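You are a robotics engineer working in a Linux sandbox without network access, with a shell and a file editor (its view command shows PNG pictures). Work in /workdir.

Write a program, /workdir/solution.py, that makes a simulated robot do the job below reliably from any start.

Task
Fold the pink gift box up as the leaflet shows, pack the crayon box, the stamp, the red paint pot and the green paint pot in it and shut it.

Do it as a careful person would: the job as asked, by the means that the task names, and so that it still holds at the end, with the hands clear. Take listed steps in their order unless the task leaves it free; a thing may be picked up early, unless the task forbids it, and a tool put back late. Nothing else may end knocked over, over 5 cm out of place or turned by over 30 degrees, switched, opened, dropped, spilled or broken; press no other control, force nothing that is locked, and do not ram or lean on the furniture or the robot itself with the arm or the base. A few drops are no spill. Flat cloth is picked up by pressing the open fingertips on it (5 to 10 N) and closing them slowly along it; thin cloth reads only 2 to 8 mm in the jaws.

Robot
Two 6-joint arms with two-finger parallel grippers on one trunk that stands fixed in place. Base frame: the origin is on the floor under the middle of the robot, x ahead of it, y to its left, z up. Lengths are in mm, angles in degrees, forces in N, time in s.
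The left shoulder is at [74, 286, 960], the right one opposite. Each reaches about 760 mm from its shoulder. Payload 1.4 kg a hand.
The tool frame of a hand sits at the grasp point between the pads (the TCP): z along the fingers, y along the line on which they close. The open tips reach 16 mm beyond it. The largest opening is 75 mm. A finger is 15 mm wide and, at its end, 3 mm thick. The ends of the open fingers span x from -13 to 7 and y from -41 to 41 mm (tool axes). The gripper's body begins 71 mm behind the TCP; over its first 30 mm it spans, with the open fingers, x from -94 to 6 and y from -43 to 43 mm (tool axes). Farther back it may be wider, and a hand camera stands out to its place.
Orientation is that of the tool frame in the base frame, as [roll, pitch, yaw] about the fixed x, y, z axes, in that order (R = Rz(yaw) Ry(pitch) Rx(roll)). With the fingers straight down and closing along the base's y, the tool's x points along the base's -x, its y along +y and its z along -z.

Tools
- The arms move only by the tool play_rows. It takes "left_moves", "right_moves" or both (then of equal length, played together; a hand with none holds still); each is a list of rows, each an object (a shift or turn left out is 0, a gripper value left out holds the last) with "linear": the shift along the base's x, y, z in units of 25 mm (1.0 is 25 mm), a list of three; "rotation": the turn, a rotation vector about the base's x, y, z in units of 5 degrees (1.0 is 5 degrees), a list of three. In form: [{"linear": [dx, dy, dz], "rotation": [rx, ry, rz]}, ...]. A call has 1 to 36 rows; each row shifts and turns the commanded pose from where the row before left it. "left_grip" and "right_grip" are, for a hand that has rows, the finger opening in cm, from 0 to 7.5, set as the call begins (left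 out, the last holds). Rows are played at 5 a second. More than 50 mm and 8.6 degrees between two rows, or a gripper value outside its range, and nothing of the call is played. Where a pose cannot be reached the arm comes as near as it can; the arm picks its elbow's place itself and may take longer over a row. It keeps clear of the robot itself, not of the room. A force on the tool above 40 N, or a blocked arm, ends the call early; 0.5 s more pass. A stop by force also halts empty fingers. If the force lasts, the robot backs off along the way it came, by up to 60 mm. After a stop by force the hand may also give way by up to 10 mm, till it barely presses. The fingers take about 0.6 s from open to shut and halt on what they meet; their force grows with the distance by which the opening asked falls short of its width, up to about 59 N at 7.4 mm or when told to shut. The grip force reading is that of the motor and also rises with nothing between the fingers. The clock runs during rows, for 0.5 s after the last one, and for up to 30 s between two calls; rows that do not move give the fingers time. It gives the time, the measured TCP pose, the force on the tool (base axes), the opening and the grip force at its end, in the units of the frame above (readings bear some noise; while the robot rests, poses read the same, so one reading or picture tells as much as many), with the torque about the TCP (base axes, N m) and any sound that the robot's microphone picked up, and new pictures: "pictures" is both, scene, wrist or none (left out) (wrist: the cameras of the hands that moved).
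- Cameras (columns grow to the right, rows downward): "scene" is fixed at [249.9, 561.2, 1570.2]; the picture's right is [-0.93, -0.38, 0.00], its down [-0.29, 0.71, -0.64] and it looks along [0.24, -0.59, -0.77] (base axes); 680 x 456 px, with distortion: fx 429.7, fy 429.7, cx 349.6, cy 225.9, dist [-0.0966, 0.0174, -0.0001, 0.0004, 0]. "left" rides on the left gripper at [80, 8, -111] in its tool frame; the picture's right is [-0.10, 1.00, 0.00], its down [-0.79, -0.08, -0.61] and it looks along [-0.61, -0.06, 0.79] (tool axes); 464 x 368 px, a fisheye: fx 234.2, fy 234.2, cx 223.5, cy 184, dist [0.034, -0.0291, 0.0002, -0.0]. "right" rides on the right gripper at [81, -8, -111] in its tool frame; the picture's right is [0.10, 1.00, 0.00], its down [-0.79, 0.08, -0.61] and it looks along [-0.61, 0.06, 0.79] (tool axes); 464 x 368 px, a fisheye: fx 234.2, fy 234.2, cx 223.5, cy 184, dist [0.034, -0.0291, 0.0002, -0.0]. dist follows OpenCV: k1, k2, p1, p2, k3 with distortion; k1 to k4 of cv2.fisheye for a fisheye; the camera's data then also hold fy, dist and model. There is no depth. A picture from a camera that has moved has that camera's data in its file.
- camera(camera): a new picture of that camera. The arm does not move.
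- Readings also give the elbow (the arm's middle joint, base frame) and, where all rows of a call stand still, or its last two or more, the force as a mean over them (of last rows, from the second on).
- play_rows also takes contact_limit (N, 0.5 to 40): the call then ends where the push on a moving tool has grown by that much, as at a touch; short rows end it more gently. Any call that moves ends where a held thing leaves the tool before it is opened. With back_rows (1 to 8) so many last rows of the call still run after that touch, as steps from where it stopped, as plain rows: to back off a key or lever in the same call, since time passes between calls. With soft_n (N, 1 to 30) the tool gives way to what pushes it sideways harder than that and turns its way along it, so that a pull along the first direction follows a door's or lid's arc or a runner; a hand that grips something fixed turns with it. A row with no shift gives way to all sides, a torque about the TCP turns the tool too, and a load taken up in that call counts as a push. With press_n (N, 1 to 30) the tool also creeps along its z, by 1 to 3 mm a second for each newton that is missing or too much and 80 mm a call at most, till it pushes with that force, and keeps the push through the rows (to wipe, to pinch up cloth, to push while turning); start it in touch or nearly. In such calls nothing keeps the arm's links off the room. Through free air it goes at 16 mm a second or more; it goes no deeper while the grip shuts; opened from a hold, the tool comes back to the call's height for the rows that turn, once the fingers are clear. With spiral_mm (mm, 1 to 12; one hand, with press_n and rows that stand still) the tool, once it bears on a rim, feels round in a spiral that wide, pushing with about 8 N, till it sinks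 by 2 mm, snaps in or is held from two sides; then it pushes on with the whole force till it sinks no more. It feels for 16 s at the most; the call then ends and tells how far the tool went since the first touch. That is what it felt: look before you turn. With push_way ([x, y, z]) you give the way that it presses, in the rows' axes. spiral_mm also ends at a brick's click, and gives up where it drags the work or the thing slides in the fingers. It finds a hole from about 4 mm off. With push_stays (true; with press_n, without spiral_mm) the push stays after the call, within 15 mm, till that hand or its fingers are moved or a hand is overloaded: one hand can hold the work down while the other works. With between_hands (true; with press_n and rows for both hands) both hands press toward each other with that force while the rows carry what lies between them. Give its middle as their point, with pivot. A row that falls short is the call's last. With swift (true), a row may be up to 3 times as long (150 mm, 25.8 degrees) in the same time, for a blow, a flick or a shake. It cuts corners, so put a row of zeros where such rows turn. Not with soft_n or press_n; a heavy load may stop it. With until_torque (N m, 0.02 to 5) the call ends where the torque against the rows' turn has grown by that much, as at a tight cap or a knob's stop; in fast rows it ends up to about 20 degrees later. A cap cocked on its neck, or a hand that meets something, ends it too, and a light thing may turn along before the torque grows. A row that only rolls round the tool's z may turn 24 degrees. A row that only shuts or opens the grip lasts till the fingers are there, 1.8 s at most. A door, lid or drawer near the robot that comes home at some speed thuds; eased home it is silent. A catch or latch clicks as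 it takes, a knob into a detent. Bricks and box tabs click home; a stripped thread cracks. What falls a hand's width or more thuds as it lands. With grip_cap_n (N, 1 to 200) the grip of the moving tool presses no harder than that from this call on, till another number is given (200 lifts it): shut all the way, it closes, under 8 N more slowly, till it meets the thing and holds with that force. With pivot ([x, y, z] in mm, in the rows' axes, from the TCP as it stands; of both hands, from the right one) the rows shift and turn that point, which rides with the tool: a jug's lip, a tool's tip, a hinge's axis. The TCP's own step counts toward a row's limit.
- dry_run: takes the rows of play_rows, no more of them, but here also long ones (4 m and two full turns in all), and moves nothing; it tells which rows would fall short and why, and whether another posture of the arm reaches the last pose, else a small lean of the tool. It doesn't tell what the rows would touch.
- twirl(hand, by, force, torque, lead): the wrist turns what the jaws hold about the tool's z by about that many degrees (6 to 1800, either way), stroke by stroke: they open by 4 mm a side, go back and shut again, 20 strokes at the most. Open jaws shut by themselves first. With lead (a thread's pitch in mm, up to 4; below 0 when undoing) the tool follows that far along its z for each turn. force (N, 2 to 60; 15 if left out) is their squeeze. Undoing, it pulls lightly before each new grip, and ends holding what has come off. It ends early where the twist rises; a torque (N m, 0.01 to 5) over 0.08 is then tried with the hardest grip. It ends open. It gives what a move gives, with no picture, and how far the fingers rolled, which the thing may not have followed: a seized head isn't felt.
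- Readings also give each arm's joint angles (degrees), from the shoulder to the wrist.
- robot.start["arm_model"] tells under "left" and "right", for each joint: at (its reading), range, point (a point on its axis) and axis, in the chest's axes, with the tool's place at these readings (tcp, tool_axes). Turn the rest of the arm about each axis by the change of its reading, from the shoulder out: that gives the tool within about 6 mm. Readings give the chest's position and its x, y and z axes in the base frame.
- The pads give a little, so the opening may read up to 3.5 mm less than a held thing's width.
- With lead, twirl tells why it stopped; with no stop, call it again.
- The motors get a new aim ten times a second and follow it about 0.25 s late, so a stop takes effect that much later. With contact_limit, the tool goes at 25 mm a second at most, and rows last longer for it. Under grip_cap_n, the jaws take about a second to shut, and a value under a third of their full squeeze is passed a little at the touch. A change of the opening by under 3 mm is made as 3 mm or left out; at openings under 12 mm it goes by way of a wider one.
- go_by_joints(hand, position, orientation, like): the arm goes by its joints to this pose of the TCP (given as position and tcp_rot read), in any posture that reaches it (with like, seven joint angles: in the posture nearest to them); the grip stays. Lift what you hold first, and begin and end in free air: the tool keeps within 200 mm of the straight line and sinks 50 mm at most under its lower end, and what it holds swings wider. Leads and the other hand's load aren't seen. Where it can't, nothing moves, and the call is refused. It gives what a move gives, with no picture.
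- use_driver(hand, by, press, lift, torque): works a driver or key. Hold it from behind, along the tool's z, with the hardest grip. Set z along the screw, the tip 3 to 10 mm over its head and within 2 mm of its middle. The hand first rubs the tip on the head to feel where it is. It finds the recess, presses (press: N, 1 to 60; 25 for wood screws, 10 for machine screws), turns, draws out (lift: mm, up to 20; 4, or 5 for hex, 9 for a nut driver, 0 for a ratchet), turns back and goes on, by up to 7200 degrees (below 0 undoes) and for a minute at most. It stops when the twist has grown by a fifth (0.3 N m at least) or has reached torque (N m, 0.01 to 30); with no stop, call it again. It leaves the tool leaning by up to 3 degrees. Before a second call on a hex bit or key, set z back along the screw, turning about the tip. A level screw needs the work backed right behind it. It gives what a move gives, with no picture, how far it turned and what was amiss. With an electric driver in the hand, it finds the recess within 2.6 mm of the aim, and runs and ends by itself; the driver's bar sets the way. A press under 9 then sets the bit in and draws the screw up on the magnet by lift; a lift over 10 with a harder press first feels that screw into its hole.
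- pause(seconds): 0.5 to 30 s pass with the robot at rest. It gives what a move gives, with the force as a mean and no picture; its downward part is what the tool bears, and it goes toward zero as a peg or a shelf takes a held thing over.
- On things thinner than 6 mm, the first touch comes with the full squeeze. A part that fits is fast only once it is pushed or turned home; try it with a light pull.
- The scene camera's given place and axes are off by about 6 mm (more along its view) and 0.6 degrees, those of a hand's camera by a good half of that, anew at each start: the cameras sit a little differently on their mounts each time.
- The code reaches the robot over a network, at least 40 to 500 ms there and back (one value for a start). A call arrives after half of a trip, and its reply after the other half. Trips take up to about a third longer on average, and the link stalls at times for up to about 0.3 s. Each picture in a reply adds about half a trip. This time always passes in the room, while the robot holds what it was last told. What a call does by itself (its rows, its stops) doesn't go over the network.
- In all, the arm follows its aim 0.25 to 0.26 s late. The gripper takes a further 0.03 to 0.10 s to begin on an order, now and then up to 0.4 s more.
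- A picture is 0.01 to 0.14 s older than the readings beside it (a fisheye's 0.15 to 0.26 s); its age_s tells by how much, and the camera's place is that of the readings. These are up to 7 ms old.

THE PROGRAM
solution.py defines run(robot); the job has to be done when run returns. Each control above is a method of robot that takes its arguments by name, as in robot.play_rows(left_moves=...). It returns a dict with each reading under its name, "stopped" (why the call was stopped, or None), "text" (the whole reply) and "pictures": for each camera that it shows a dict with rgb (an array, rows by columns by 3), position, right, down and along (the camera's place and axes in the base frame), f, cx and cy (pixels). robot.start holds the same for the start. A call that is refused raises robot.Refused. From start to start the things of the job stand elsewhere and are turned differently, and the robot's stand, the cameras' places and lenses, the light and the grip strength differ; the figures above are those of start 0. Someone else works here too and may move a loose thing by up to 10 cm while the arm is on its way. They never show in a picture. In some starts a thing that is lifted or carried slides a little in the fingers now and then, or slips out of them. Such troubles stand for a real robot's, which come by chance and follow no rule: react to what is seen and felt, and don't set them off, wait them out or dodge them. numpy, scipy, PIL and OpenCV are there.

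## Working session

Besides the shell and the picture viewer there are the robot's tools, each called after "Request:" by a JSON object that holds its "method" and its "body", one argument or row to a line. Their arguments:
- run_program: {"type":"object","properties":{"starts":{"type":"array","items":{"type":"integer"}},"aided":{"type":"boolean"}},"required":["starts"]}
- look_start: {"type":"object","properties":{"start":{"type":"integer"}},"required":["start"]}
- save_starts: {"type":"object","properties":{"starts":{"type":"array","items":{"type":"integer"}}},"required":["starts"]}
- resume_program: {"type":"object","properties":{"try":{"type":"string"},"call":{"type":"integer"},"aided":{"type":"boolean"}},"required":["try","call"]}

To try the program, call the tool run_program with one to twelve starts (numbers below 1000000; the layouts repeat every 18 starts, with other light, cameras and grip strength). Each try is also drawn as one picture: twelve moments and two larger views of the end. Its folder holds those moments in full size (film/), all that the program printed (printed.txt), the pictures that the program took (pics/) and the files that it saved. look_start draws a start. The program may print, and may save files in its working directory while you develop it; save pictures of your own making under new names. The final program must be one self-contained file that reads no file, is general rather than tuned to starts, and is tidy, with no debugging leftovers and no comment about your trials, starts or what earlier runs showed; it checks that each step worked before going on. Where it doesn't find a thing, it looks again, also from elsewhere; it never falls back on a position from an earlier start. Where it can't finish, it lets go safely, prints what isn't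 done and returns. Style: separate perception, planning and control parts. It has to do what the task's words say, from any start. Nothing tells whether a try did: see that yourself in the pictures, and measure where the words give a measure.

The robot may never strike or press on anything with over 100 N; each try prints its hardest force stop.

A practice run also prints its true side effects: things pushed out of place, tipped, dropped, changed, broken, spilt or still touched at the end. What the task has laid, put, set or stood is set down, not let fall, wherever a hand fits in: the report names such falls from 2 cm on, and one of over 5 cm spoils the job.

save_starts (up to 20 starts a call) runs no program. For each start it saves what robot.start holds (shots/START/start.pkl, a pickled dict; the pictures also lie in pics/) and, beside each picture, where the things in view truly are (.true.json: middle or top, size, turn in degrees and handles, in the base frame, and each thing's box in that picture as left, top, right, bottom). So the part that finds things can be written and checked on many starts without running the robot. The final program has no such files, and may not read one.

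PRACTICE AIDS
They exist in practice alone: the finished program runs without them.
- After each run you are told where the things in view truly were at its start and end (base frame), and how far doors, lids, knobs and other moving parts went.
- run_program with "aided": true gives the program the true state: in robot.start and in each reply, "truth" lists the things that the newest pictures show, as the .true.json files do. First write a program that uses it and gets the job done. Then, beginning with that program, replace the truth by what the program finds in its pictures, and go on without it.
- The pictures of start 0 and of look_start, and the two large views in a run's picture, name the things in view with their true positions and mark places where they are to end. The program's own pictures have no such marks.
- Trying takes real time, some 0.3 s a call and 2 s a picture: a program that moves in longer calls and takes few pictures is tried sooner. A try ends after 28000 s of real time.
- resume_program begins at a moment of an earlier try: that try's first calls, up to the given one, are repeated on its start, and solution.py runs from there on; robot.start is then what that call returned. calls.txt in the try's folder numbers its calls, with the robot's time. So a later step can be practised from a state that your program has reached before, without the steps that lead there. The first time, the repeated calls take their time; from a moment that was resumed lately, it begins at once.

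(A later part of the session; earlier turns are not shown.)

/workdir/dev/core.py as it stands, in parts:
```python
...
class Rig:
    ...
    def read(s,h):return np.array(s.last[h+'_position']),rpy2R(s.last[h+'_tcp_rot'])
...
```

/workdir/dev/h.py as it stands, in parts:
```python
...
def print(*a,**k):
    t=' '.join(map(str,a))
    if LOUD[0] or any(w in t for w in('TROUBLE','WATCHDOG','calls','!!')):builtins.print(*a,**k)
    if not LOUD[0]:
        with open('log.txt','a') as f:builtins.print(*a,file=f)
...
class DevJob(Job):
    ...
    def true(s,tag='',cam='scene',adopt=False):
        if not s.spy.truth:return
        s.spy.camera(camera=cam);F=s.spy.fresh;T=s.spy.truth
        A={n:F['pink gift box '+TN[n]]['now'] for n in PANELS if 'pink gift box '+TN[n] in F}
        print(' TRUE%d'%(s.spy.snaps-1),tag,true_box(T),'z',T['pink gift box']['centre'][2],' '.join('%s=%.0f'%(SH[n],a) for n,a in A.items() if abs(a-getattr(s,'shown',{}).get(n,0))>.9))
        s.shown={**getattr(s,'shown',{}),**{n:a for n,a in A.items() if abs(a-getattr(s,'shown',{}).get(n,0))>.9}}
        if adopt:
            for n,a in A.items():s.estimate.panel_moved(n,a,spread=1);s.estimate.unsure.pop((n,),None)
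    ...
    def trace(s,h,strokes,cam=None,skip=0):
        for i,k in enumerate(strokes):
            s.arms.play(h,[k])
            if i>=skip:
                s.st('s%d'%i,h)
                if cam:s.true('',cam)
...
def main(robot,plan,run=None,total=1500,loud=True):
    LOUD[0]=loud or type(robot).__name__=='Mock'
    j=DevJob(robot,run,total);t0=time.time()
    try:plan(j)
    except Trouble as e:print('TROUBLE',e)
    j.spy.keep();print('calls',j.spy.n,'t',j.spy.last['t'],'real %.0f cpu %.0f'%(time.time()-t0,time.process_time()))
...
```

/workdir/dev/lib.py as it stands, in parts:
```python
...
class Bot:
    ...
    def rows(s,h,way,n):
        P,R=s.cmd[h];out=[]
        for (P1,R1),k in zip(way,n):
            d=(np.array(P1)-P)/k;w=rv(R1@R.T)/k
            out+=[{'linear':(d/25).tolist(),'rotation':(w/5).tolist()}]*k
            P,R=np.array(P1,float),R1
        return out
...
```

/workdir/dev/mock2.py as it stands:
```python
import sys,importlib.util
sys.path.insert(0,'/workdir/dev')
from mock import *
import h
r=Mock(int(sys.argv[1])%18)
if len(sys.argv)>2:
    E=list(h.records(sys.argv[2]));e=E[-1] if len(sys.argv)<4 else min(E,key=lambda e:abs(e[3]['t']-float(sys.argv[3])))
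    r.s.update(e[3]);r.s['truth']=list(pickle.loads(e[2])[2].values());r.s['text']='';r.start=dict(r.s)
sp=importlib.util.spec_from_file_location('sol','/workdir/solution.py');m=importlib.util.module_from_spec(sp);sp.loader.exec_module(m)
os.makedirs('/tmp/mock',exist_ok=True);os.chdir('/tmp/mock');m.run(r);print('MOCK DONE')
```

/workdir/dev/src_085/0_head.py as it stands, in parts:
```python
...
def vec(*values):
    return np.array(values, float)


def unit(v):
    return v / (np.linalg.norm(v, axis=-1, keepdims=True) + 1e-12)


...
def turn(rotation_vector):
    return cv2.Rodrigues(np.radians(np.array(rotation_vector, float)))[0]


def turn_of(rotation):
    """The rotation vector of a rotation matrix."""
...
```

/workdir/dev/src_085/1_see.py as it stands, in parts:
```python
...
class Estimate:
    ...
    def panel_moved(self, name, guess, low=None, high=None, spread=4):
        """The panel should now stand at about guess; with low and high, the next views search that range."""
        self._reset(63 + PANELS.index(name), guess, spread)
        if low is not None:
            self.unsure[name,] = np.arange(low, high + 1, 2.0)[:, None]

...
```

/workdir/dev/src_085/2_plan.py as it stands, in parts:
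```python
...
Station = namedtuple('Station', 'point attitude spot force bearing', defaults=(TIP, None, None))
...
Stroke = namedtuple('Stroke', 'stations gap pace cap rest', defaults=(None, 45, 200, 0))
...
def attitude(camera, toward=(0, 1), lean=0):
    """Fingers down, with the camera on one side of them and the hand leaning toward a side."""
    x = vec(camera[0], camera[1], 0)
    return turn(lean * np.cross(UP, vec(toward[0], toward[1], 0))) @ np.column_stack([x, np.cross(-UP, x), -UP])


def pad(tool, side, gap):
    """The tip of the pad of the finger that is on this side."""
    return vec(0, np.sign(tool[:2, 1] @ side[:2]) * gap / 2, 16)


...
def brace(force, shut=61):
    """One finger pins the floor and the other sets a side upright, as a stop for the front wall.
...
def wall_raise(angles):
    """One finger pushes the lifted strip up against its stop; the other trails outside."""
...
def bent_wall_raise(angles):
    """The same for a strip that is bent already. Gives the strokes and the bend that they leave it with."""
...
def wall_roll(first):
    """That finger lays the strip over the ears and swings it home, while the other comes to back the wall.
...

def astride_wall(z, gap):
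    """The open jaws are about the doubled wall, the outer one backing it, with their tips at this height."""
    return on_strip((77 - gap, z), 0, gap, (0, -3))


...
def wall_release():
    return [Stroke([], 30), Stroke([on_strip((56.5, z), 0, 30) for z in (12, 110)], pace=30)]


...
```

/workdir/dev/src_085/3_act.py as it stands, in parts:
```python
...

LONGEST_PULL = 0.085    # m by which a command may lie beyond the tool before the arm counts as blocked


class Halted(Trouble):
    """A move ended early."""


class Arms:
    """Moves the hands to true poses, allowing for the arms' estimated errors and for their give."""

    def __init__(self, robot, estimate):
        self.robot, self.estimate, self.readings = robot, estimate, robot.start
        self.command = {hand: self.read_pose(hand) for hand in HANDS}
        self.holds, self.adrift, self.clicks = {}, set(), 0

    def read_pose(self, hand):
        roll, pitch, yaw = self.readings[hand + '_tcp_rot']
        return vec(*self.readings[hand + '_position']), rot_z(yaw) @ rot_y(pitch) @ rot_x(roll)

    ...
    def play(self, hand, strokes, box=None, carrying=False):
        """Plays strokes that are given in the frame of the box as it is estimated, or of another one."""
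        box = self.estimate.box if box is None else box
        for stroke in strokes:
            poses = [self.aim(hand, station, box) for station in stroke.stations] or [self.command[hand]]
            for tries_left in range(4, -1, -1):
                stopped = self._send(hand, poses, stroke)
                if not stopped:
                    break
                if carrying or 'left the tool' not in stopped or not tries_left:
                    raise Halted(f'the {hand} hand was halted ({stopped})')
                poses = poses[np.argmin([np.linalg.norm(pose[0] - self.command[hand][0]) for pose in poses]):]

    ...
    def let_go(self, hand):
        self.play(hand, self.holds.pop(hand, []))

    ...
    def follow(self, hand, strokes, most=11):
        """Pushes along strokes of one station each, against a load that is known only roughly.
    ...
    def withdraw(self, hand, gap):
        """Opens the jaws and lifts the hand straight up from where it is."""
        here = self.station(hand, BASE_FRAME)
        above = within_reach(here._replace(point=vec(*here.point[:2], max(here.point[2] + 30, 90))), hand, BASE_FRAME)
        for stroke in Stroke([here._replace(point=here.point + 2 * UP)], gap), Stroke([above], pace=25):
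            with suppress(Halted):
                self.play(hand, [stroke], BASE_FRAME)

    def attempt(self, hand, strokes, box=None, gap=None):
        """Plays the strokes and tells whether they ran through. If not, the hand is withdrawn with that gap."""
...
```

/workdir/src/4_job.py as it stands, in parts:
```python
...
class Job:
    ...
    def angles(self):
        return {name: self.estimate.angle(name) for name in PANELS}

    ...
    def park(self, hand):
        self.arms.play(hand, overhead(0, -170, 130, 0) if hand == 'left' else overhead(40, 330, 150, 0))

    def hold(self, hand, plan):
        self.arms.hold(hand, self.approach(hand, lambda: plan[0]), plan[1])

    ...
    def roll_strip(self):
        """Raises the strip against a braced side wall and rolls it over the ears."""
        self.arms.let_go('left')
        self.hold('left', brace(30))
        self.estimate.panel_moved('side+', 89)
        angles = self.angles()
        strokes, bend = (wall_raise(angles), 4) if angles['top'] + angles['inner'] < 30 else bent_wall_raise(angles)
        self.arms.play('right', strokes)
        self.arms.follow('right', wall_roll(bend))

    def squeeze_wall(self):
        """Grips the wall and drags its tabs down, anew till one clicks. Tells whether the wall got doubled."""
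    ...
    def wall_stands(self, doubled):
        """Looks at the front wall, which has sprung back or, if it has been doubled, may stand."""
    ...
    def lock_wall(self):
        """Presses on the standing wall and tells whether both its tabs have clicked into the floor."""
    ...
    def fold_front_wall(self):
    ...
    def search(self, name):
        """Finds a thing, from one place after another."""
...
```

```bash
cd /workdir; python3 - <<'E'
def sub(p,a,b):
    s=open(p).read();assert s.count(a)==1,(p,a);open(p,'w').write(s.replace(a,b))
sub('src/3_act.py','''        short = re.search(r'out of reach.*?row (\\d+)', self.readings['text'])
        if short:
            pressing = np.linalg.norm(self.readings[hand + '_ft_force']) > 10
            self.command[hand] = starts[int(short[1]) - 1] if pressing else self.read_pose(hand)
            self.adrift.add(hand)
            return 'out of reach'
        self.command[hand] = rows[-1]
        return None
''','''        short = re.search(r'out of reach.*?row (\\d+).*?short by ([\\d.]+) mm and ([\\d.]+)', self.readings['text'])
        if short:
            row, distance, angle = map(float, short.groups())
            self.command[hand] = short_of(starts[int(row)], self.read_pose(hand), distance, angle)
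            self.adrift.add(hand)
            return NEARLY_THERE if distance < 2 and angle < 10 else 'out of reach'
        self.command[hand] = rows[-1]
        return None
''')
sub('src/3_act.py','''                if carrying or 'left the tool' not in stopped or not tries_left:
''','''                harmless = stopped == NEARLY_THERE or 'left the tool' in stopped and not carrying
                if not (harmless and tries_left):
''')
sub('src/3_act.py','''counts as blocked


class Halted(Trouble):
    """A move ended early."""

''','''counts as blocked
NEARLY_THERE = 'a little short of the pose'


class Halted(Trouble):
    """A move ended early."""


def short_of(goal, reached, distance, angle):
    """The pose that falls short of a goal by this much, on the side of the pose that was reached."""
    return (goal[0] + distance * unit(reached[0] - goal[0]),
            turn(angle * unit(turn_of(reached[1] @ goal[1].T))) @ goal[1])

''')
sub('src/2_plan.py','''def astride_wall(z, gap):''','''def backed_roll():
    """For a strip that is bent far: the outer finger raises the wall and backs it, the inner one folds it down.

    The jaws are nearly shut at first, so that the outer crease is overfolded before the inner one gives.
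    """
    def backing(y, z, lean, gap, inward=0, down=0):
        tool = attitude((1, 0), (0, 1), lean)
        return Station(vec(0, y, z), tool, pad(tool, vec(0, 1), gap) - [3, 0, 0], vec(0, -inward, -down))

    return [Stroke([backing(130, 90, 28, 62), backing(122, 35, 28, 62)], 62, 35),
            Stroke([backing(y, 35, 28, 62, push) for y, push in ((100, 2), (88, 4), (78, 5))], pace=12),
            Stroke([backing(78, 37, 28, 18, 5)], 18, 10, 50),
            Stroke([backing(78, 34, 28, 18, 4, down) for down in (5, 10, 15)], pace=12, cap=50, rest=2),
            Stroke([backing(78, 27, 18, 26, 3, 14)], 26, 10, 50),
            Stroke([backing(78, 16, 0, 25, 1, 6)], pace=10, cap=50)]


def astride_wall(z, gap):''')
sub('src/4_job.py','''        strokes, bend = (wall_raise(angles), 4) if angles['top'] + angles['inner'] < 30 else bent_wall_raise(angles)
        self.arms.play('right', strokes)
        self.arms.follow('right', wall_roll(bend))
''','''        bend = angles['top'] + angles['inner']
        if bend > 75:
            self.arms.play('right', backed_roll())
        else:
            strokes, bend = (wall_raise(angles), 4) if bend < 30 else bent_wall_raise(angles)
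            self.arms.play('right', strokes)
            self.arms.follow('right', wall_roll(bend))
''')
E
cat > solution.py <<'E'
import sys
sys.path.insert(0,'/workdir/dev')
from h import *
import h
def plan(j):
    A=j.arms;j.watch=None
    A.attempt('right',wall_release(),gap=30)
    print('stands',j.wall_stands(True));j.park('right');j.true('sprung')
    A.let_go('left');j.hold('left',brace(30));j.estimate.panel_moved('side+',89)
    j.trace('right',backed_roll(),'right',1)
    print(j.squeeze_wall())
    if j.wall_stands(True):print('locked',j.lock_wall())
    j.true('end')
def run(robot):main(robot,plan,'081_start117',700,True)
E
grep -rh "out of reach" runs/*/log.txt runs/*/printed.txt | grep '>>' | grep -v 'short by [0-9.]* mm and [0-9.]*' | cut -c1-220 | head -5; grep -rh "out of reach" runs/*/log.txt runs/*/printed.txt | grep '>>' | grep "short by" | cut -c1-220| awk 'NR%4==0' | head -8; grep -n "out of reach" dev/mock2.py; cat dev/m.sh
```

```text
   >> 21 left hand out of reach, approached as far as the arm can: row 1 (row 1: the arm would meet the robot's body; short by 16.0 mm and 2.0 degrees)
   >> 342 left hand out of reach, approached as far as the arm can: row 1 (row 1: the arm would meet the other arm; short by 20.0 mm and 0.0 degrees)
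   >> 423 left hand out of reach, approached as far as the arm can: row 2 (row 2: the arm would meet the other arm; short by 12.0 mm and 0.0 degrees)
   >> 51 right hand out of reach, approached as far as the arm can: row 13 (row 13: the arm would meet the robot's body; short by 36.0 mm and 0.0 degrees)
   >> 219 right hand out of reach, approached as far as the arm can: row 1 (row 1: the arm would meet the other arm; short by 14.0 mm and 0.0 degrees)
#!/bin/bash
cd /workdir; timeout 100 python3 dev/mock2.py "$@" 2>&1 | grep -v -e ' tip \[' -e ' TRUE' | tail -12
```

```bash
cd /workdir; python3 - <<'E'
def sub(p,a,b):
    s=open(p).read();assert s.count(a)==1,(p,a);open(p,'w').write(s.replace(a,b))
sub('src/3_act.py','''        short = re.search(r'out of reach.*?row (\\d+).*?short by ([\\d.]+) mm and ([\\d.]+)', self.readings['text'])
        if short:
            row, distance, angle = map(float, short.groups())
''','''        short = FELL_SHORT.search(self.readings['text'])
        if short:
            row, distance, angle = map(float, short.groups(default=5))
''')
sub('src/3_act.py','''NEARLY_THERE = 'a little''','''FELL_SHORT = re.compile(r'out of reach.*?row (\\d+)(?:.*?short by ([\\d.]+) mm and ([\\d.]+))?')
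NEARLY_THERE = 'a little''')
import re
F=re.compile(r'out of reach.*?row (\d+)(?:.*?short by ([\d.]+) mm and ([\d.]+))?')
print(F.search("right hand out of reach, approached as far as the arm can: row 1 (row 1: the arm can't take that pose from this posture; short by 0.0 mm and 5.0 degrees)").groups(default=5),F.search("out of reach: row 3 (x)").groups(default=5))
E
dev/m.sh 117 081_start117 512
```

```text
('1', '0.0', '5.0') ('3', 5, 5)
restored 0.0
   NEAR right [] 13 [364.   58.6 869.8]
stands True
  squeezed True
True
locked True
calls 44 t 569.6000000000001 real 0 cpu 1
MOCK DONE
```

Request:
{"method": "resume_program", "body": {
  "try": "081_start117",
  "call": 350,
  "aided": true
}}

```text
start 117: the program ran to its end; ended at 600 s after 66 calls; force stops 0; side effects: none; picture: runs/087_start117/film.png
truly, at the start (base frame, mm): pink gift box middle [484.0, 127.0, 741.0], turned 172.0 degrees; crayon box middle [339.0, -297.0, 757.0], turned 91.0 degrees; pink gift box inside top [484.0, 125.0, 743.0], turned 172.0 degrees; stamp middle [504.0, -302.0, 758.0], turned 82.0 degrees; red paint pot middle [420.0, -337.0, 763.0], turned 68.0 degrees; green paint pot middle [423.0, -261.0, 763.0], turned 108.0 degrees; pink gift box right back ear middle [362.0, 45.0, 741.0], turned to 0.0 degrees (shut 90.0, open 0.0); pink gift box right side middle [376.0, 143.0, 741.0], turned to 0.0 degrees (shut 90.0, open 0.0); goods board middle [424.0, -299.0, 744.0], turned 88.0 degrees; pink gift box right lid wing middle [358.0, -53.0, 741.0], turned to 0.0 degrees (shut 90.0, open 0.0); pink gift box lid flap middle [443.0, -153.0, 741.0], turned to 0.0 degrees (shut 90.0, open 0.0); pink gift box back wall middle [470.0, 29.0,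 741.0], turned to -0.0 degrees (shut 90.0, open 0.0); pink gift box right front ear middle [390.0, 243.0, 741.0], turned to -0.0 degrees (shut 90.0, open 0.0); pink gift box lid middle [456.0, -64.0, 741.0], turned to 0.0 degrees (shut 90.0, open 0.0); pink gift box front wall middle [498.0, 225.0, 741.0], turned to -0.0 degrees (shut 90.0, open 0.0); pink gift box wall top middle [502.0, 251.0, 741.0], turned to -0.0 degrees (shut 90.0, open 0.0)
truly, at the end (base frame, mm): pink gift box middle [380.0, 124.0, 742.0], turned 0.0 degrees; crayon box middle [339.0, -297.0, 757.0], turned 91.0 degrees; pink gift box inside top [380.0, 126.0, 743.0], turned 0.0 degrees; stamp middle [504.0, -302.0, 758.0], turned 82.0 degrees; red paint pot middle [420.0, -337.0, 763.0], turned 68.0 degrees; green paint pot middle [423.0, -261.0, 763.0], turned 108.0 degrees; pink gift box inner wall middle [380.0, 44.0, 790.0], turned to 59.4 degrees (shut 90.0, open 0.0); pink gift box wall top middle [381.0, 21.0, 781.0], turned to 52.3 degrees (shut 90.0, open 0.0); pink gift box front wall middle [381.0, 34.0, 760.0], turned to 52.5 degrees (shut 90.0, open 0.0); pink gift box left front ear middle [320.0, 47.0, 767.0], turned to 82.5 degrees (shut 90.0, open 0.0); pink gift box right front ear middle [441.0, 48.0, 767.0], turned to 82.4 degrees (shut 90.0, open 0.0); pink gift box lid middle [380.0, 318.0, 742.0], turned to -0.0 degrees (shut 90.0, open 0.0); pink gift box left side middle [291.0, 124.0, 764.0], turned to 83.4 degrees (shut 90.0, open 0.0); pink gift box left lid wing middle [298.0, 320.0, 759.0], turned to 92.0 degrees (shut 90.0, open 0.0); pink gift box right lid wing middle [462.0, 321.0, 759.0], turned to 90.9 degrees (shut 90.0, open 0.0); pink gift box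 back wall middle [380.0, 224.0, 742.0], turned to 0.0 degrees (shut 90.0, open 0.0)
truly, parts that move: pink gift box right back ear turns from 90 (shut) to 0 (open) degrees: 0 at the start, 0 to 0.4 on the way, 0.4 at the end; pink gift box right side turns from 90 (shut) to 0 (open) degrees: 0 at the start, 0 to 88.3 on the way, 83.5 at the end; pink gift box right lid wing turns from 90 (shut) to 0 (open) degrees: 0 at the start, 0 to 90.9 on the way, 90.9 at the end; pink gift box lid flap turns from 90 (shut) to 0 (open) degrees: 0 at the start, 0 to 59.3 on the way, 59.3 at the end; pink gift box back wall turns from 90 (shut) to 0 (open) degrees: -0 at the start, -0 to -0 on the way, 0 at the end; pink gift box right front ear turns from 90 (shut) to 0 (open) degrees: -0 at the start, -0 to 95.5 on the way, 82.4 at the end; pink gift box lid turns from 90 (shut) to 0 (open) degrees: 0 at the start, -0.1 to 0 on the way, -0 at the end; pink gift box front wall turns from 90 (shut) to 0 (open) degrees: -0 at the start, -0 to 91 on the way, 52.5 at the end
TRUE0 wall_release [ 377.  130. -181.] z 742.0 
 see1 t525 r ok 0.75 [-14.1  10.   -0.3] front 47/52 top 55/52 inner 54/60 s+ 89/83 
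stands False
 TRUE2 sprung [ 380.  120. -181.] z 742.0 flap=59 s-=83 s+=83
 see3 t533 l ok 0.83 [-13.2   5.7  -0.1] front 46/52 inner 51/60 s+ 89/83 
   s1 r tip [ 1.9 46.1 63.2] lean [-0.2 30.3] F [-2.1  4.5  3.9] gap 62.1 gf 2.0 t543
 TRUE4  [ 379.  121. -181.] z 741.0 front=91 top=48 inner=56 s+=85 fe-=96 fe+=98
   s2 r tip [-2.8 62.3 52.3] lean [ 1.  29.8] F [2.4 5.8 2.6] gap 18.2 gf 0.4 t545
 TRUE5  [ 381.  124. -180.] z 741.0 fe+=97
   s3 r tip [-2.  64.4 48.4] lean [ 0.8 29.6] F [-0.2  3.7 16.6] gap 17.5 gf 0.0 t548
 TRUE6  [ 380.  124. -180.] z 741.0 fe+=98
   s4 r tip [-2.2 59.3 48.6] lean [ 0.7 20.8] F [ 1.8  7.  19.3] gap 26.2 gf 0.1 t549
 TRUE7  [ 380.  124. -180.] z 741.0 fe+=95
   s5 r tip [-3.1 58.  44.5] lean [0.7 3.1] F [ 6.9  8.6 14.5] gap 26.5 gf 0.1 t551
 TRUE8  [ 380.  124. -180.] z 741.0 front=89 fe-=93 fe+=92
   f r [-6. 48. 45.] lag [  6.   4. -31.] F [ 0. -3.] gap 26 gf 0
   f r [-6. 47. 44.] lag [  6.   5. -33.] F [ -1.4 -10.4] gap 26 gf 0
   f r [-5. 48. 42.] lag [  5.   4. -31.] F [ -2.6 -16.7] gap 27 gf 1
   f r [-6. 47. 43.] lag [  6.   5. -32.] F [ -2.6 -16.8] gap 27 gf 2
   f r [-6. 51. 44.] lag [  6.   1. -30.] F [ 0. -3.] gap 25 gf 1
   f r [-6. 51. 43.] lag [  6.   1. -32.] F [ -1.8 -10.5] gap 25 gf 1
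   f r [-5. 51. 42.] lag [  5.   1. -31.] F [ -3.3 -16.6] gap 25 gf 1
   f r [-5. 51. 41.] lag [  5.   1. -30.] F [ -3.2 -16.6] gap 25 gf 2
   f r [-7. 51. 45.] lag [  7.   1. -31.] F [ 0. -3.] gap 25 gf 1
   f r [-6. 51. 43.] lag [  6.   1. -32.] F [ -1.8 -10.5] gap 25 gf 1
   f r [-4. 52. 41.] lag [  4.   0. -30.] F [ -3.2 -16.6] gap 25 gf 2
   f r [-5. 51. 42.] lag [  5.   1. -31.] F [ -3.3 -16.6] gap 25 gf 1
   f r [-6. 52. 44.] lag [  6.  -0. -30.] F [ 0. -3.] gap 25 gf 1
   f r [-6. 52. 42.] lag [  6.   0. -31.] F [ -2.  -10.5] gap 25 gf 1
   f r [-5. 52. 41.] lag [  5.   0. -30.] F [ -3.4 -16.6] gap 25 gf 1
   f r [-5. 51. 41.] lag [  5.   1. -30.] F [ -3.4 -16.6] gap 25 gf 1
   wall_release r tip [-2.7 67.1 44.4] lean [1.3 2.1] F [-1.5  1.2 12.9] gap 7.5 gf 45.8 t588
 TRUE9 wall_release [ 380.  124. -180.] z 741.0 front=88 top=60 inner=99 s-=87 s+=87 fe-=89 fe+=89
  squeezed False
False
 see10 t600 r ok 0.69 [-14.5   5.8  -0. ] front 52/52 top 48/52 inner 56/59 s+ 90/83 
 TRUE11 end [ 380.  124. -180.] z 742.0 front=52 top=52 inner=59 s+=83 fe-=82 fe+=82
calls 66 t 599.5 real 211 cpu 2
```

```bash
cd /workdir; python3 - <<'E'
p='src/2_plan.py';s=open(p).read()
i=s.index("    return [Stroke([backing(130, 90, 28, 62)");j=s.index("def astride_wall")
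s=s[:i]+'''    raising = ((100, 21, 2), (88, 25, 4), (78, 27, 5))
    return [Stroke([backing(135, 70, 44, 75), backing(122, 20, 44, 75)], 75, 35),
            Stroke([backing(y, z, 44, 75, push) for y, z, push in raising], pace=12),
            Stroke([backing(78, 27, 44, 30, 4)], 30, 10, 50),
            Stroke([backing(78, 27, 44, 22, 3, down) for down in (5, 10, 14)], 22, 12, 50, 2),
            Stroke([backing(78, 27, 20, 24, 3, 13), backing(78, 24, 0, 24, 2, 10)], 24, 10, 50),
            Stroke([backing(78, 16, 0, 24, 1, 6)], pace=10, cap=50)]


'''+s[j:]
open(p,'w').write(s)
E
dev/m.sh 117 081_start117 512
```

```text
restored 0.0
   NEAR right [] 13 [364.   58.6 869.8]
stands True
  squeezed True
True
locked True
calls 44 t 570.2000000000002 real 0 cpu 1
MOCK DONE
```

Request:
{"method": "resume_program", "body": {
  "try": "081_start117",
  "call": 350,
  "aided": true
}}

```text
start 117: the program ran to its end; ended at 612 s after 72 calls; force stops 0; side effects: none; picture: runs/088_start117/film.png
truly, at the start (base frame, mm): pink gift box middle [484.0, 127.0, 741.0], turned 172.0 degrees; crayon box middle [339.0, -297.0, 757.0], turned 91.0 degrees; pink gift box inside top [484.0, 125.0, 743.0], turned 172.0 degrees; stamp middle [504.0, -302.0, 758.0], turned 82.0 degrees; red paint pot middle [420.0, -337.0, 763.0], turned 68.0 degrees; green paint pot middle [423.0, -261.0, 763.0], turned 108.0 degrees; pink gift box right back ear middle [362.0, 45.0, 741.0], turned to 0.0 degrees (shut 90.0, open 0.0); pink gift box right side middle [376.0, 143.0, 741.0], turned to 0.0 degrees (shut 90.0, open 0.0); goods board middle [424.0, -299.0, 744.0], turned 88.0 degrees; pink gift box right lid wing middle [358.0, -53.0, 741.0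], turned to 0.0 degrees (shut 90.0, open 0.0); pink gift box lid flap middle [443.0, -153.0, 741.0], turned to 0.0 degrees (shut 90.0, open 0.0); pink gift box back wall middle [470.0, 29.0, 741.0], turned to -0.0 degrees (shut 90.0, open 0.0); pink gift box right front ear middle [390.0, 243.0, 741.0], turned to -0.0 degrees (shut 90.0, open 0.0); pink gift box lid middle [456.0, -64.0, 741.0], turned to 0.0 degrees (shut 90.0, open 0.0); pink gift box front wall middle [498.0, 225.0, 741.0], turned to -0.0 degrees (shut 90.0, open 0.0); pink gift box wall top middle [502.0, 251.0, 741.0], turned to -0.0 degrees (shut 90.0, open 0.0)
truly, at the end (base frame, mm): pink gift box middle [383.0, 126.0, 742.0], turned -1.0 degrees; crayon box middle [339.0, -297.0, 757.0], turned 91.0 degrees; pink gift box inside top [383.0, 127.0, 743.0], turned -1.0 degrees; stamp middle [504.0, -302.0, 758.0], turned 82.0 degrees; red paint pot middle [420.0, -337.0, 763.0], turned 68.0 degrees; green paint pot middle [423.0, -261.0, 763.0], turned 108.0 degrees; pink gift box wall top middle [381.0, 52.0, 787.0], turned to 88.4 degrees (shut 90.0, open 0.0); pink gift box inner wall middle [381.0, 56.0, 765.0], turned to 90.7 degrees (shut 90.0, open 0.0); pink gift box front wall middle [381.0, 49.0, 764.0], turned to 89.3 degrees (shut 90.0, open 0.0); pink gift box right front ear middle [440.0, 51.0, 764.0], turned to 89.6 degrees (shut 90.0, open 0.0); pink gift box left front ear middle [323.0, 53.0, 764.0], turned to 89.6 degrees (shut 90.0, open 0.0); pink gift box right side middle [469.0, 124.0, 764.0], turned to 89.1 degrees (shut 90.0, open 0.0); pink gift box left side middle [296.0, 127.0, 764.0], turned to 89.1 degrees (shut 90.0, open 0.0); pink gift box lid middle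 [386.0, 319.0, 741.0], turned to 0.0 degrees (shut 90.0, open 0.0); pink gift box left lid wing middle [304.0, 323.0, 759.0], turned to 92.0 degrees (shut 90.0, open 0.0); pink gift box right lid wing middle [468.0, 320.0, 759.0], turned to 90.9 degrees (shut 90.0, open 0.0)
truly, parts that move: pink gift box right back ear turns from 90 (shut) to 0 (open) degrees: 0 at the start, 0 to 0.4 on the way, 0.4 at the end; pink gift box right side turns from 90 (shut) to 0 (open) degrees: 0 at the start, 0 to 89.1 on the way, 89.1 at the end; pink gift box right lid wing turns from 90 (shut) to 0 (open) degrees: 0 at the start, 0 to 90.9 on the way, 90.9 at the end; pink gift box lid flap turns from 90 (shut) to 0 (open) degrees: 0 at the start, 0 to 59.3 on the way, 59.3 at the end; pink gift box back wall turns from 90 (shut) to 0 (open) degrees: -0 at the start, -0.1 to 0.1 on the way, 0 at the end; pink gift box right front ear turns from 90 (shut) to 0 (open) degrees: -0 at the start, -0 to 94.9 on the way, 89.6 at the end; pink gift box lid turns from 90 (shut) to 0 (open) degrees: 0 at the start, -0.1 to 0.1 on the way, 0 at the end; pink gift box front wall turns from 90 (shut) to 0 (open) degrees: -0 at the start, -0 to 90.5 on the way, 89.3 at the end
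 6.3 74.7  4. ] lean [-0.5 -0.7] F [8.8 7.8 0.4] gap 8.3 gf 50.5 t512
 TRUE0 wall_release [ 377.  130. -181.] z 742.0 
 see1 t526 r ok 0.76 [-14.7   9.1  -0. ] front 47/52 top 54/52 inner 54/60 s+ 88/83 
stands False
 TRUE2 sprung [ 382.  122. -181.] z 742.0 flap=59 s-=83 s+=83
 see3 t534 l ok 0.84 [-13.7   4.7   0.1] front 46/52 inner 51/60 s+ 89/83 
   s1 r tip [ 3.  48.9 59.7] lean [ 0.1 45. ] F [-3.3  3.6 -1.8] gap 75.0 gf 1.3 t544
 TRUE4  [ 381.  122. -181.] z 741.0 top=48 inner=56 s+=85 fe-=94 fe+=92
   s2 r tip [ 1.1 63.4 43.3] lean [ 0.5 44.6] F [-5.4  0.7 -0.2] gap 30.6 gf 1.0 t546
 TRUE5  [ 381.  123. -181.] z 741.0 fe-=95 fe+=93
   >> 24 stopped in row 4 (right hand): the held thing left the tool; the commanded pose is now the measured one
   s3 r tip [ 1.6 66.9 32.1] lean [ 1.  43.9] F [-0.7 -0.4 10.5] gap 22.4 gf 3.7 t552
 TRUE6  [ 383.  126. -181.] z 741.0 front=87 top=57 inner=80 s-=86 fe-=89 fe+=89
   s4 r tip [ 3.9 60.4  1.6] lean [-0.   0.8] F [ 9.8 11.1  3.6] gap 25.2 gf 0.1 t554
 TRUE7  [ 383.  126. -181.] z 741.0 front=89 top=76 inner=85 s-=88 s+=88
   s5 r tip [ 4.2 60.4  2.5] lean [0.1 0.5] F [0.1 0.6 2. ] gap 25.0 gf 0.4 t556
 TRUE8  [ 383.  126. -181.] z 741.0 
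   f r [ 0. 49.  3.] lag [-0.  3. 11.] F [ 0. -3.] gap 25 gf 1
   f r [ 0. 50.  3.] lag [-0.  2.  8.] F [ 1.1 -0. ] gap 25 gf 1
   f r [ 0. 49.  9.] lag [-0.  3.  2.] F [1.9 2. ] gap 25 gf 1
   f r [ 1. 51. 13.] lag [-1.  1. -2.] F [2.3 2.6] gap 25 gf 1
   wall_seat r tip [ 4.1 69.2 10.9] lean [0.2 0.5] F [3.4 3.6 1.2] gap 8.7 gf 50.7 t563
 TRUE9 wall_seat [ 383.  126. -181.] z 741.0 top=72 inner=108
   f r [ 2. 62.  4.] lag [-2.  1. 10.] F [ 0. -3.] gap 14 gf 0
   f r [ 1. 62.  7.] lag [-1.  1.  4.] F [ 0.7 -0.5] gap 14 gf 0
   f r [ 1. 62.  8.] lag [-1.  1.  3.] F [1.  0.7] gap 14 gf 0
   f r [ 1. 62. 10.] lag [-1.  1.  1.] F [1.3 1.5] gap 14 gf 0
   wall_seat r tip [ 4.1 70.3  9.7] lean [ 0.2 -0.1] F [2.6 2.  0.4] gap 8.7 gf 47.5 t580
 TRUE10 wall_seat [ 383.  126. -181.] z 741.0 top=79 inner=102
   >> 55 heard: click, click
   wall_release r tip [ 3.5 68.8  3.4] lean [0.5 0.6] F [-9.  -9.6  0.2] gap 9.2 gf 12.3 t588
 TRUE11 wall_release [ 383.  126. -181.] z 741.0 top=81 inner=100
  squeezed True
True
 see12 t600 r ok 0.89 [-10.5   4.7   0.9] front 90/89 top 76/80 inner 103/99 fe- 85/90 fe+ 85/90 
 see13 t606 r ok 0.77 [-11.3   5.4   0.7] inner 103/99 fe- 85/90 fe+ 85/90 
locked True
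 TRUE14 end [ 383.  126. -181.] z 742.0 top=88 inner=91
calls 72 t 611.7 real 314 cpu 2
```

```bash
cd /workdir; cat > solution.py <<'E'
import sys
sys.path.insert(0,'/workdir/dev')
from h import *
import h
def plan(j):
    A=j.arms;j.watch=None
    print(j.squeeze_wall())
    if j.wall_stands(True):print('locked',j.lock_wall())
    j.true('end')
def run(robot):main(robot,plan,'086_start142',700,True)
E
dev/m.sh 142 086_start142 586.6
```

```text
restored 0.0
  squeezed True
True
   NEAR left ['wall_stands'] 4 [299.7 183.  862.1]
   NEAR left ['wall_stands', 'park'] 11 [362.5 308.3 886. ]
   mock: unreachable 50 right [352.  89. 870.] [52. 68. 24. 84. 84. -8.]
   mock: unreachable 51 right [359.  98. 861.] None
   mock: unreachable 52 right [358.  98. 827.] None
   mock: unreachable 53 right [352.  93. 804.] [ 54.  76.  23.  81.  83. -36.]
locked True
calls 55 t 654.7999999999996 real 0 cpu 1
MOCK DONE
```

Request:
{"method": "resume_program", "body": {
  "try": "086_start142",
  "call": 355,
  "aided": true
}}

```text
start 142: the program ran to its end; ended at 634 s after 30 calls; force stops 0; side effects: none; picture: runs/089_start142/film.png
truly, at the start (base frame, mm): pink gift box middle [441.0, 211.0, 741.0], turned 154.0 degrees; crayon box middle [561.0, -232.0, 757.0], turned -84.0 degrees; pink gift box inside top [441.0, 209.0, 743.0], turned 154.0 degrees; stamp middle [396.0, -242.0, 758.0], turned -93.0 degrees; red paint pot middle [477.0, -199.0, 763.0], turned -107.0 degrees; green paint pot middle [482.0, -275.0, 763.0], turned -67.0 degrees; pink gift box lid middle [355.0, 37.0, 741.0], turned to -0.0 degrees (shut 90.0, open 0.0); pink gift box right lid wing middle [265.0, 79.0, 741.0], turned to 0.0 degrees (shut 90.0, open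 0.0); pink gift box back wall middle [397.0, 122.0, 741.0], turned to -0.0 degrees (shut 90.0, open 0.0); pink gift box right back ear middle [300.0, 171.0, 741.0], turned to 0.0 degrees (shut 90.0, open 0.0); pink gift box lid flap middle [315.0, -43.0, 741.0], turned to 0.0 degrees (shut 90.0, open 0.0); pink gift box left lid wing middle [443.0, -9.0, 741.0], turned to 0.0 degrees (shut 90.0, open 0.0); pink gift box left back ear middle [495.0, 74.0, 741.0], turned to 0.0 degrees (shut 90.0, open 0.0); pink gift box right side middle [344.0, 259.0, 741.0], turned to 0.0 degrees (shut 90.0, open 0.0); pink gift box left side middle [539.0, 162.0, 741.0], turned to 0.0 degrees (shut 90.0, open 0.0); pink gift box front wall middle [486.0, 299.0, 741.0], turned to -0.0 degrees (shut 90.0, open 0.0)
truly, at the end (base frame, mm): pink gift box middle [361.0, 138.0, 742.0], turned 0.0 degrees; crayon box middle [561.0, -232.0, 757.0], turned -84.0 degrees; pink gift box inside top [361.0, 139.0, 743.0], turned 0.0 degrees; stamp middle [396.0, -242.0, 758.0], turned -93.0 degrees; red paint pot middle [477.0, -199.0, 763.0], turned -107.0 degrees; green paint pot middle [482.0, -275.0, 763.0], turned -67.0 degrees; pink gift box wall top middle [361.0, 64.0, 787.0], turned to 89.4 degrees (shut 90.0, open 0.0); pink gift box inner wall middle [361.0, 68.0, 764.0], turned to 89.7 degrees (shut 90.0, open 0.0); pink gift box front wall middle [361.0, 61.0, 764.0], turned to 89.4 degrees (shut 90.0, open 0.0); pink gift box right front ear middle [420.0, 64.0, 764.0], turned to 89.6 degrees (shut 90.0, open 0.0); pink gift box right side middle [448.0, 138.0, 764.0], turned to 89.1 degrees (shut 90.0, open 0.0); pink gift box left side middle [276.0, 138.0, 764.0], turned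 to 91.7 degrees (shut 90.0, open 0.0); pink gift box lid middle [362.0, 331.0, 741.0], turned to 0.0 degrees (shut 90.0, open 0.0); pink gift box right lid wing middle [443.0, 334.0, 759.0], turned to 92.0 degrees (shut 90.0, open 0.0); pink gift box left lid wing middle [280.0, 334.0, 759.0], turned to 91.1 degrees (shut 90.0, open 0.0); pink gift box back wall middle [361.0, 237.0, 742.0], turned to -0.0 degrees (shut 90.0, open 0.0)
truly, parts that move: pink gift box lid turns from 90 (shut) to 0 (open) degrees: -0 at the start, -0.1 to 0.4 on the way, 0 at the end; pink gift box right lid wing turns from 90 (shut) to 0 (open) degrees: 0 at the start, 0 to 167.8 on the way, 92 at the end; pink gift box back wall turns from 90 (shut) to 0 (open) degrees: -0 at the start, -0.1 to 1.3 on the way, -0 at the end; pink gift box right back ear turns from 90 (shut) to 0 (open) degrees: 0 at the start, -14.2 to 1.1 on the way, 1 at the end; pink gift box lid flap turns from 90 (shut) to 0 (open) degrees: 0 at the start, 0 to 113.5 on the way, 57.7 at the end; pink gift box left lid wing turns from 90 (shut) to 0 (open) degrees: 0 at the start, 0 to 167.2 on the way, 91.1 at the end; pink gift box left back ear turns from 90 (shut) to 0 (open) degrees: 0 at the start, -14.8 to 1.2 on the way, 0.7 at the end; pink gift box right side turns from 90 (shut) to 0 (open) degrees: 0 at the start, 0 to 141.2 on the way, 89.1 at the end
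restored 0.3
   >> 1 right hand out of reach, approached as far as the arm can: row 1 (row 1: the arm can't take that pose from this posture; short by 0.0 mm and 5.0 degrees)
   f r [ 2. 50. 15.] lag [-2.  2. -1.] F [ 0. -3.] gap 25 gf 1
   f r [ 1. 50. 15.] lag [-1.  2. -4.] F [ 0.3 -3.1] gap 25 gf 2
   f r [ 0. 51. 15.] lag [-0.  1. -4.] F [ 0.3 -3.9] gap 25 gf 2
   f r [ 0. 51. 11.] lag [-0.  1. -0.] F [ 0.2 -4.7] gap 25 gf 1
   wall_seat r tip [ 4.5 70.6 13.2] lean [-0.3  0.7] F [1.9 3.  3.2] gap 8.6 gf 50.0 t598
 TRUE0 wall_seat [ 361.  138. -180.] z 741.0 top=71 inner=109 s-=88 fe-=90
   >> 13 heard: click, click
   wall_release r tip [ 4.1 70.7 12.4] lean [0.2 0.5] F [-0.2  1.3  3.8] gap 9.2 gf 15.8 t608
 TRUE1 wall_release [ 361.  138. -180.] z 741.0 front=90 top=81 inner=100
  squeezed True
True
 see2 t621 r ok 0.91 [-1.9 -2.4 -0.4] front 90/89 top 76/81 inner 103/98 fe+ 85/90 
 see3 t627 r ok 0.74 [-3.2 -1.5 -0.5] top 76/81 inner 103/98 fe+ 85/90 
locked True
 TRUE4 end [ 361.  138. -180.] z 742.0 top=89 inner=90
calls 30 t 633.6 real 115 cpu 2
```

```bash
cd /workdir; cat > solution.py <<'E'
import sys
sys.path.insert(0,'/workdir/dev')
from h import *
import h
def plan(j):
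    A=j.arms;j.watch=None
    A.withdraw('right',50)
    print('stands',j.wall_stands(False));j.park('right');j.true('sprung')
    f=h.backed_roll
    def traced():
        j.trace('right',f(),'right',1);return []
    h.backed_roll=traced
    j.fold_front_wall()
    j.true('end')
def run(robot):main(robot,plan,'086_start142',900,True)
E
dev/m.sh 142 086_start142 586.6 | tail -3
```

```text
   mock: unreachable 42 right [352.  93. 804.] [ 54.  76.  23.  81.  83. -36.]
calls 44 t 644.1000000000004 real 0 cpu 1
MOCK DONE
```

Request:
{"method": "resume_program", "body": {
  "try": "086_start142",
  "call": 355,
  "aided": true
}}

```text
start 142: the program ran to its end; ended at 673 s after 54 calls; force stops 0; side effects: none; picture: runs/090_start142/film.png
truly, at the start (base frame, mm): pink gift box middle [441.0, 211.0, 741.0], turned 154.0 degrees; crayon box middle [561.0, -232.0, 757.0], turned -84.0 degrees; pink gift box inside top [441.0, 209.0, 743.0], turned 154.0 degrees; stamp middle [396.0, -242.0, 758.0], turned -93.0 degrees; red paint pot middle [477.0, -199.0, 763.0], turned -107.0 degrees; green paint pot middle [482.0, -275.0, 763.0], turned -67.0 degrees; pink gift box lid middle [355.0, 37.0, 741.0], turned to -0.0 degrees (shut 90.0, open 0.0); pink gift box right lid wing middle [265.0, 79.0, 741.0], turned to 0.0 degrees (shut 90.0, open 0.0); pink gift box back wall middle [397.0, 122.0, 741.0], turned to -0.0 degrees (shut 90.0, open 0.0); pink gift box right back ear middle [300.0, 171.0, 741.0], turned to 0.0 degrees (shut 90.0, open 0.0); pink gift box lid flap middle [315.0, -43.0, 741.0], turned to 0.0 degrees (shut 90.0, open 0.0); pink gift box left lid wing middle [443.0, -9.0, 741.0], turned to 0.0 degrees (shut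 90.0, open 0.0); pink gift box left back ear middle [495.0, 74.0, 741.0], turned to 0.0 degrees (shut 90.0, open 0.0); pink gift box right side middle [344.0, 259.0, 741.0], turned to 0.0 degrees (shut 90.0, open 0.0); pink gift box left side middle [539.0, 162.0, 741.0], turned to 0.0 degrees (shut 90.0, open 0.0); pink gift box front wall middle [486.0, 299.0, 741.0], turned to -0.0 degrees (shut 90.0, open 0.0)
truly, at the end (base frame, mm): pink gift box middle [361.0, 138.0, 742.0], turned 0.0 degrees; crayon box middle [561.0, -232.0, 757.0], turned -84.0 degrees; pink gift box inside top [361.0, 140.0, 743.0], turned 0.0 degrees; stamp middle [396.0, -242.0, 758.0], turned -93.0 degrees; green paint pot middle [482.0, -275.0, 763.0], turned -67.0 degrees; pink gift box wall top middle [362.0, 65.0, 787.0], turned to 88.4 degrees (shut 90.0, open 0.0); pink gift box inner wall middle [362.0, 69.0, 765.0], turned to 90.7 degrees (shut 90.0, open 0.0); pink gift box front wall middle [362.0, 62.0, 764.0], turned to 89.4 degrees (shut 90.0, open 0.0); pink gift box right front ear middle [420.0, 65.0, 764.0], turned to 89.6 degrees (shut 90.0, open 0.0); pink gift box left front ear middle [304.0, 65.0, 764.0], turned to 89.6 degrees (shut 90.0, open 0.0); pink gift box right side middle [448.0, 139.0, 764.0], turned to 89.1 degrees (shut 90.0, open 0.0); pink gift box left side middle [275.0, 138.0, 764.0], turned to 89.5 degrees (shut 90.0, open 0.0); pink gift box lid middle [361.0, 332.0, 742.0], turned to 0.0 degrees (shut 90.0, open 0.0); pink gift box right lid wing middle [442.0, 335.0, 759.0], turned to 92.0 degrees (shut 90.0, open 0.0); pink gift box left lid wing middle [279.0, 334.0, 759.0], turned to 91.1 degrees (shut 90.0, open 0.0); pink gift box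 back wall middle [361.0, 238.0, 742.0], turned to -0.0 degrees (shut 90.0, open 0.0)
truly, parts that move: pink gift box lid turns from 90 (shut) to 0 (open) degrees: -0 at the start, -0 to -0 on the way, 0 at the end; pink gift box right lid wing turns from 90 (shut) to 0 (open) degrees: 0 at the start, 0 to 92 on the way, 92 at the end; pink gift box back wall turns from 90 (shut) to 0 (open) degrees: -0 at the start, -0 to -0 on the way, -0 at the end; pink gift box right back ear turns from 90 (shut) to 0 (open) degrees: 0 at the start, 0 to 1 on the way, 1 at the end; pink gift box lid flap turns from 90 (shut) to 0 (open) degrees: 0 at the start, 0 to 57.7 on the way, 57.7 at the end; pink gift box left lid wing turns from 90 (shut) to 0 (open) degrees: 0 at the start, 0 to 91.1 on the way, 91.1 at the end; pink gift box left back ear turns from 90 (shut) to 0 (open) degrees: 0 at the start, 0 to 0.7 on the way, 0.7 at the end; pink gift box right side turns from 90 (shut) to 0 (open) degrees: 0 at the start, 0 to 90.4 on the way, 89.1 at the end
restored 0.3
 see0 t598 r ok 0.88 [-7.7 -1.9 -1.4] front 49/52 top 54/55 inner 38/28 s+ 89/84 
stands False
 TRUE1 sprung [ 361.  138. -180.] z 742.0 flap=58 s-=84 s+=84
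 see2 t607 l ok 0.77 [-7.6 -4.  -1. ] inner 36/28 s+ 89/84 
   s1 r tip [ 2.  48.  59.5] lean [ 0.2 44.8] F [-2.   3.4  0.6] gap 74.9 gf 0.0 t618
 TRUE3  [ 361.  138. -180.] z 741.0 top=53 inner=28 s-=82 s+=90 fe-=97
   s2 r tip [ 1.1 64.1 43.4] lean [ 0.2 44. ] F [-1.8  3.7  2. ] gap 30.0 gf 1.0 t620
 TRUE4  [ 361.  138. -180.] z 741.0 top=55
   s3 r tip [ 3.4 70.4 29. ] lean [ 0.5 42.8] F [-0.   0.6  9.8] gap 20.8 gf 4.0 t623
 TRUE5  [ 361.  138. -180.] z 741.0 front=88 top=97 inner=41 s-=90 fe-=90
   s4 r tip [ 3.6 63.5 10.8] lean [0.1 0.4] F [4.2 7.6 5.6] gap 24.4 gf 2.4 t626
 TRUE6  [ 361.  138. -180.] z 741.0 inner=59
   s5 r tip [ 3.6 63.8 11.6] lean [0.1 0.5] F [-0.6 -0.2  0.4] gap 24.4 gf 2.5 t628
 TRUE7  [ 361.  138. -180.] z 741.0 
   f r [ 0. 51. 12.] lag [-0.  1.  2.] F [ 0. -3.] gap 24 gf 2
   f r [ 0. 51. 12.] lag [-0.  1. -1.] F [ 0.3 -2.3] gap 24 gf 2
   f r [ 0. 51. 11.] lag [-0.  1. -0.] F [ 0.4 -2.4] gap 24 gf 2
   f r [-0. 51. 11.] lag [ 0.  1. -0.] F [ 0.5 -2.4] gap 24 gf 2
   wall_seat r tip [ 2.8 70.7 12.7] lean [-0.1  0.2] F [-1.7 -2.5  1.4] gap 8.6 gf 49.4 t637
 TRUE8 wall_seat [ 361.  139. -180.] z 741.0 front=90 top=72 inner=108 s-=88
   >> 38 heard: click, click
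   wall_release r tip [ 3.1 71.1 11.5] lean [0.3 0.5] F [4.  4.7 1.2] gap 9.2 gf 15.9 t647
 TRUE9 wall_release [ 361.  139. -180.] z 741.0 top=81 inner=99
  squeezed True
 see10 t660 r ok 0.89 [-4.  -2.2 -0.2] front 90/89 top 76/81 inner 103/98 fe+ 85/90 
 see11 t665 r ok 0.75 [-4.8 -1.8 -0.3] top 76/81 inner 103/98 fe+ 85/90 
 TRUE12 end [ 361.  138. -180.] z 742.0 top=88 inner=91
calls 54 t 672.1 real 224 cpu 2
```

```bash
cd /workdir && ls && ls src dev | head -80 && wc -l src/*.py && cat dev/all.sh
```

```text
dev
pics
runs
shots
solution.py
src
start0
dev:
__pycache__
all.sh
cal11.pkl
calib.py
cam.py
colfit.py
core.py
dsee.py
est11.pkl
exp_065.py
exp_070.py
fit.py
geval.py
h.py
harness_drop.py
harness_solution.py
kin.py
lib.py
m.sh
mock.py
mock2.py
mont.py
off.py
plan_057.py
plan_058.py
rd.py
sheet.py
solution_080.py
solution_085.py
src_073
src_074
src_075
src_076
src_079
src_080
src_081
src_085
steps.py
tabs.py
tgood.py
tlay.py
tr.py
tscan.py
tsee.py
where.py

src:
0_head.py
1_see.py
2_plan.py
3_act.py
4_job.py
  284 src/0_head.py
  413 src/1_see.py
  488 src/2_plan.py
  206 src/3_act.py
  477 src/4_job.py
 1868 total
#!/bin/bash
cd /workdir
for i in ${@:-0 1 2 3 4 5 6 7 8 9 10 11 12 13 14 15 16 17}; do echo "--- $i $(timeout 100 python3 dev/mock2.py $i 2>&1 | grep -v -e '^==' -e '^  -- ' -e 'squeezed True' -e '^calls' -e 'MOCK DONE' -e 'mock: unr' -e 'carry [wrg]' -e TRUE -e ' tip \[' | awk '{k=$1$2$4$5; if(!(k in s)){print; s[k]=1}}' | tail -6)"; done
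```

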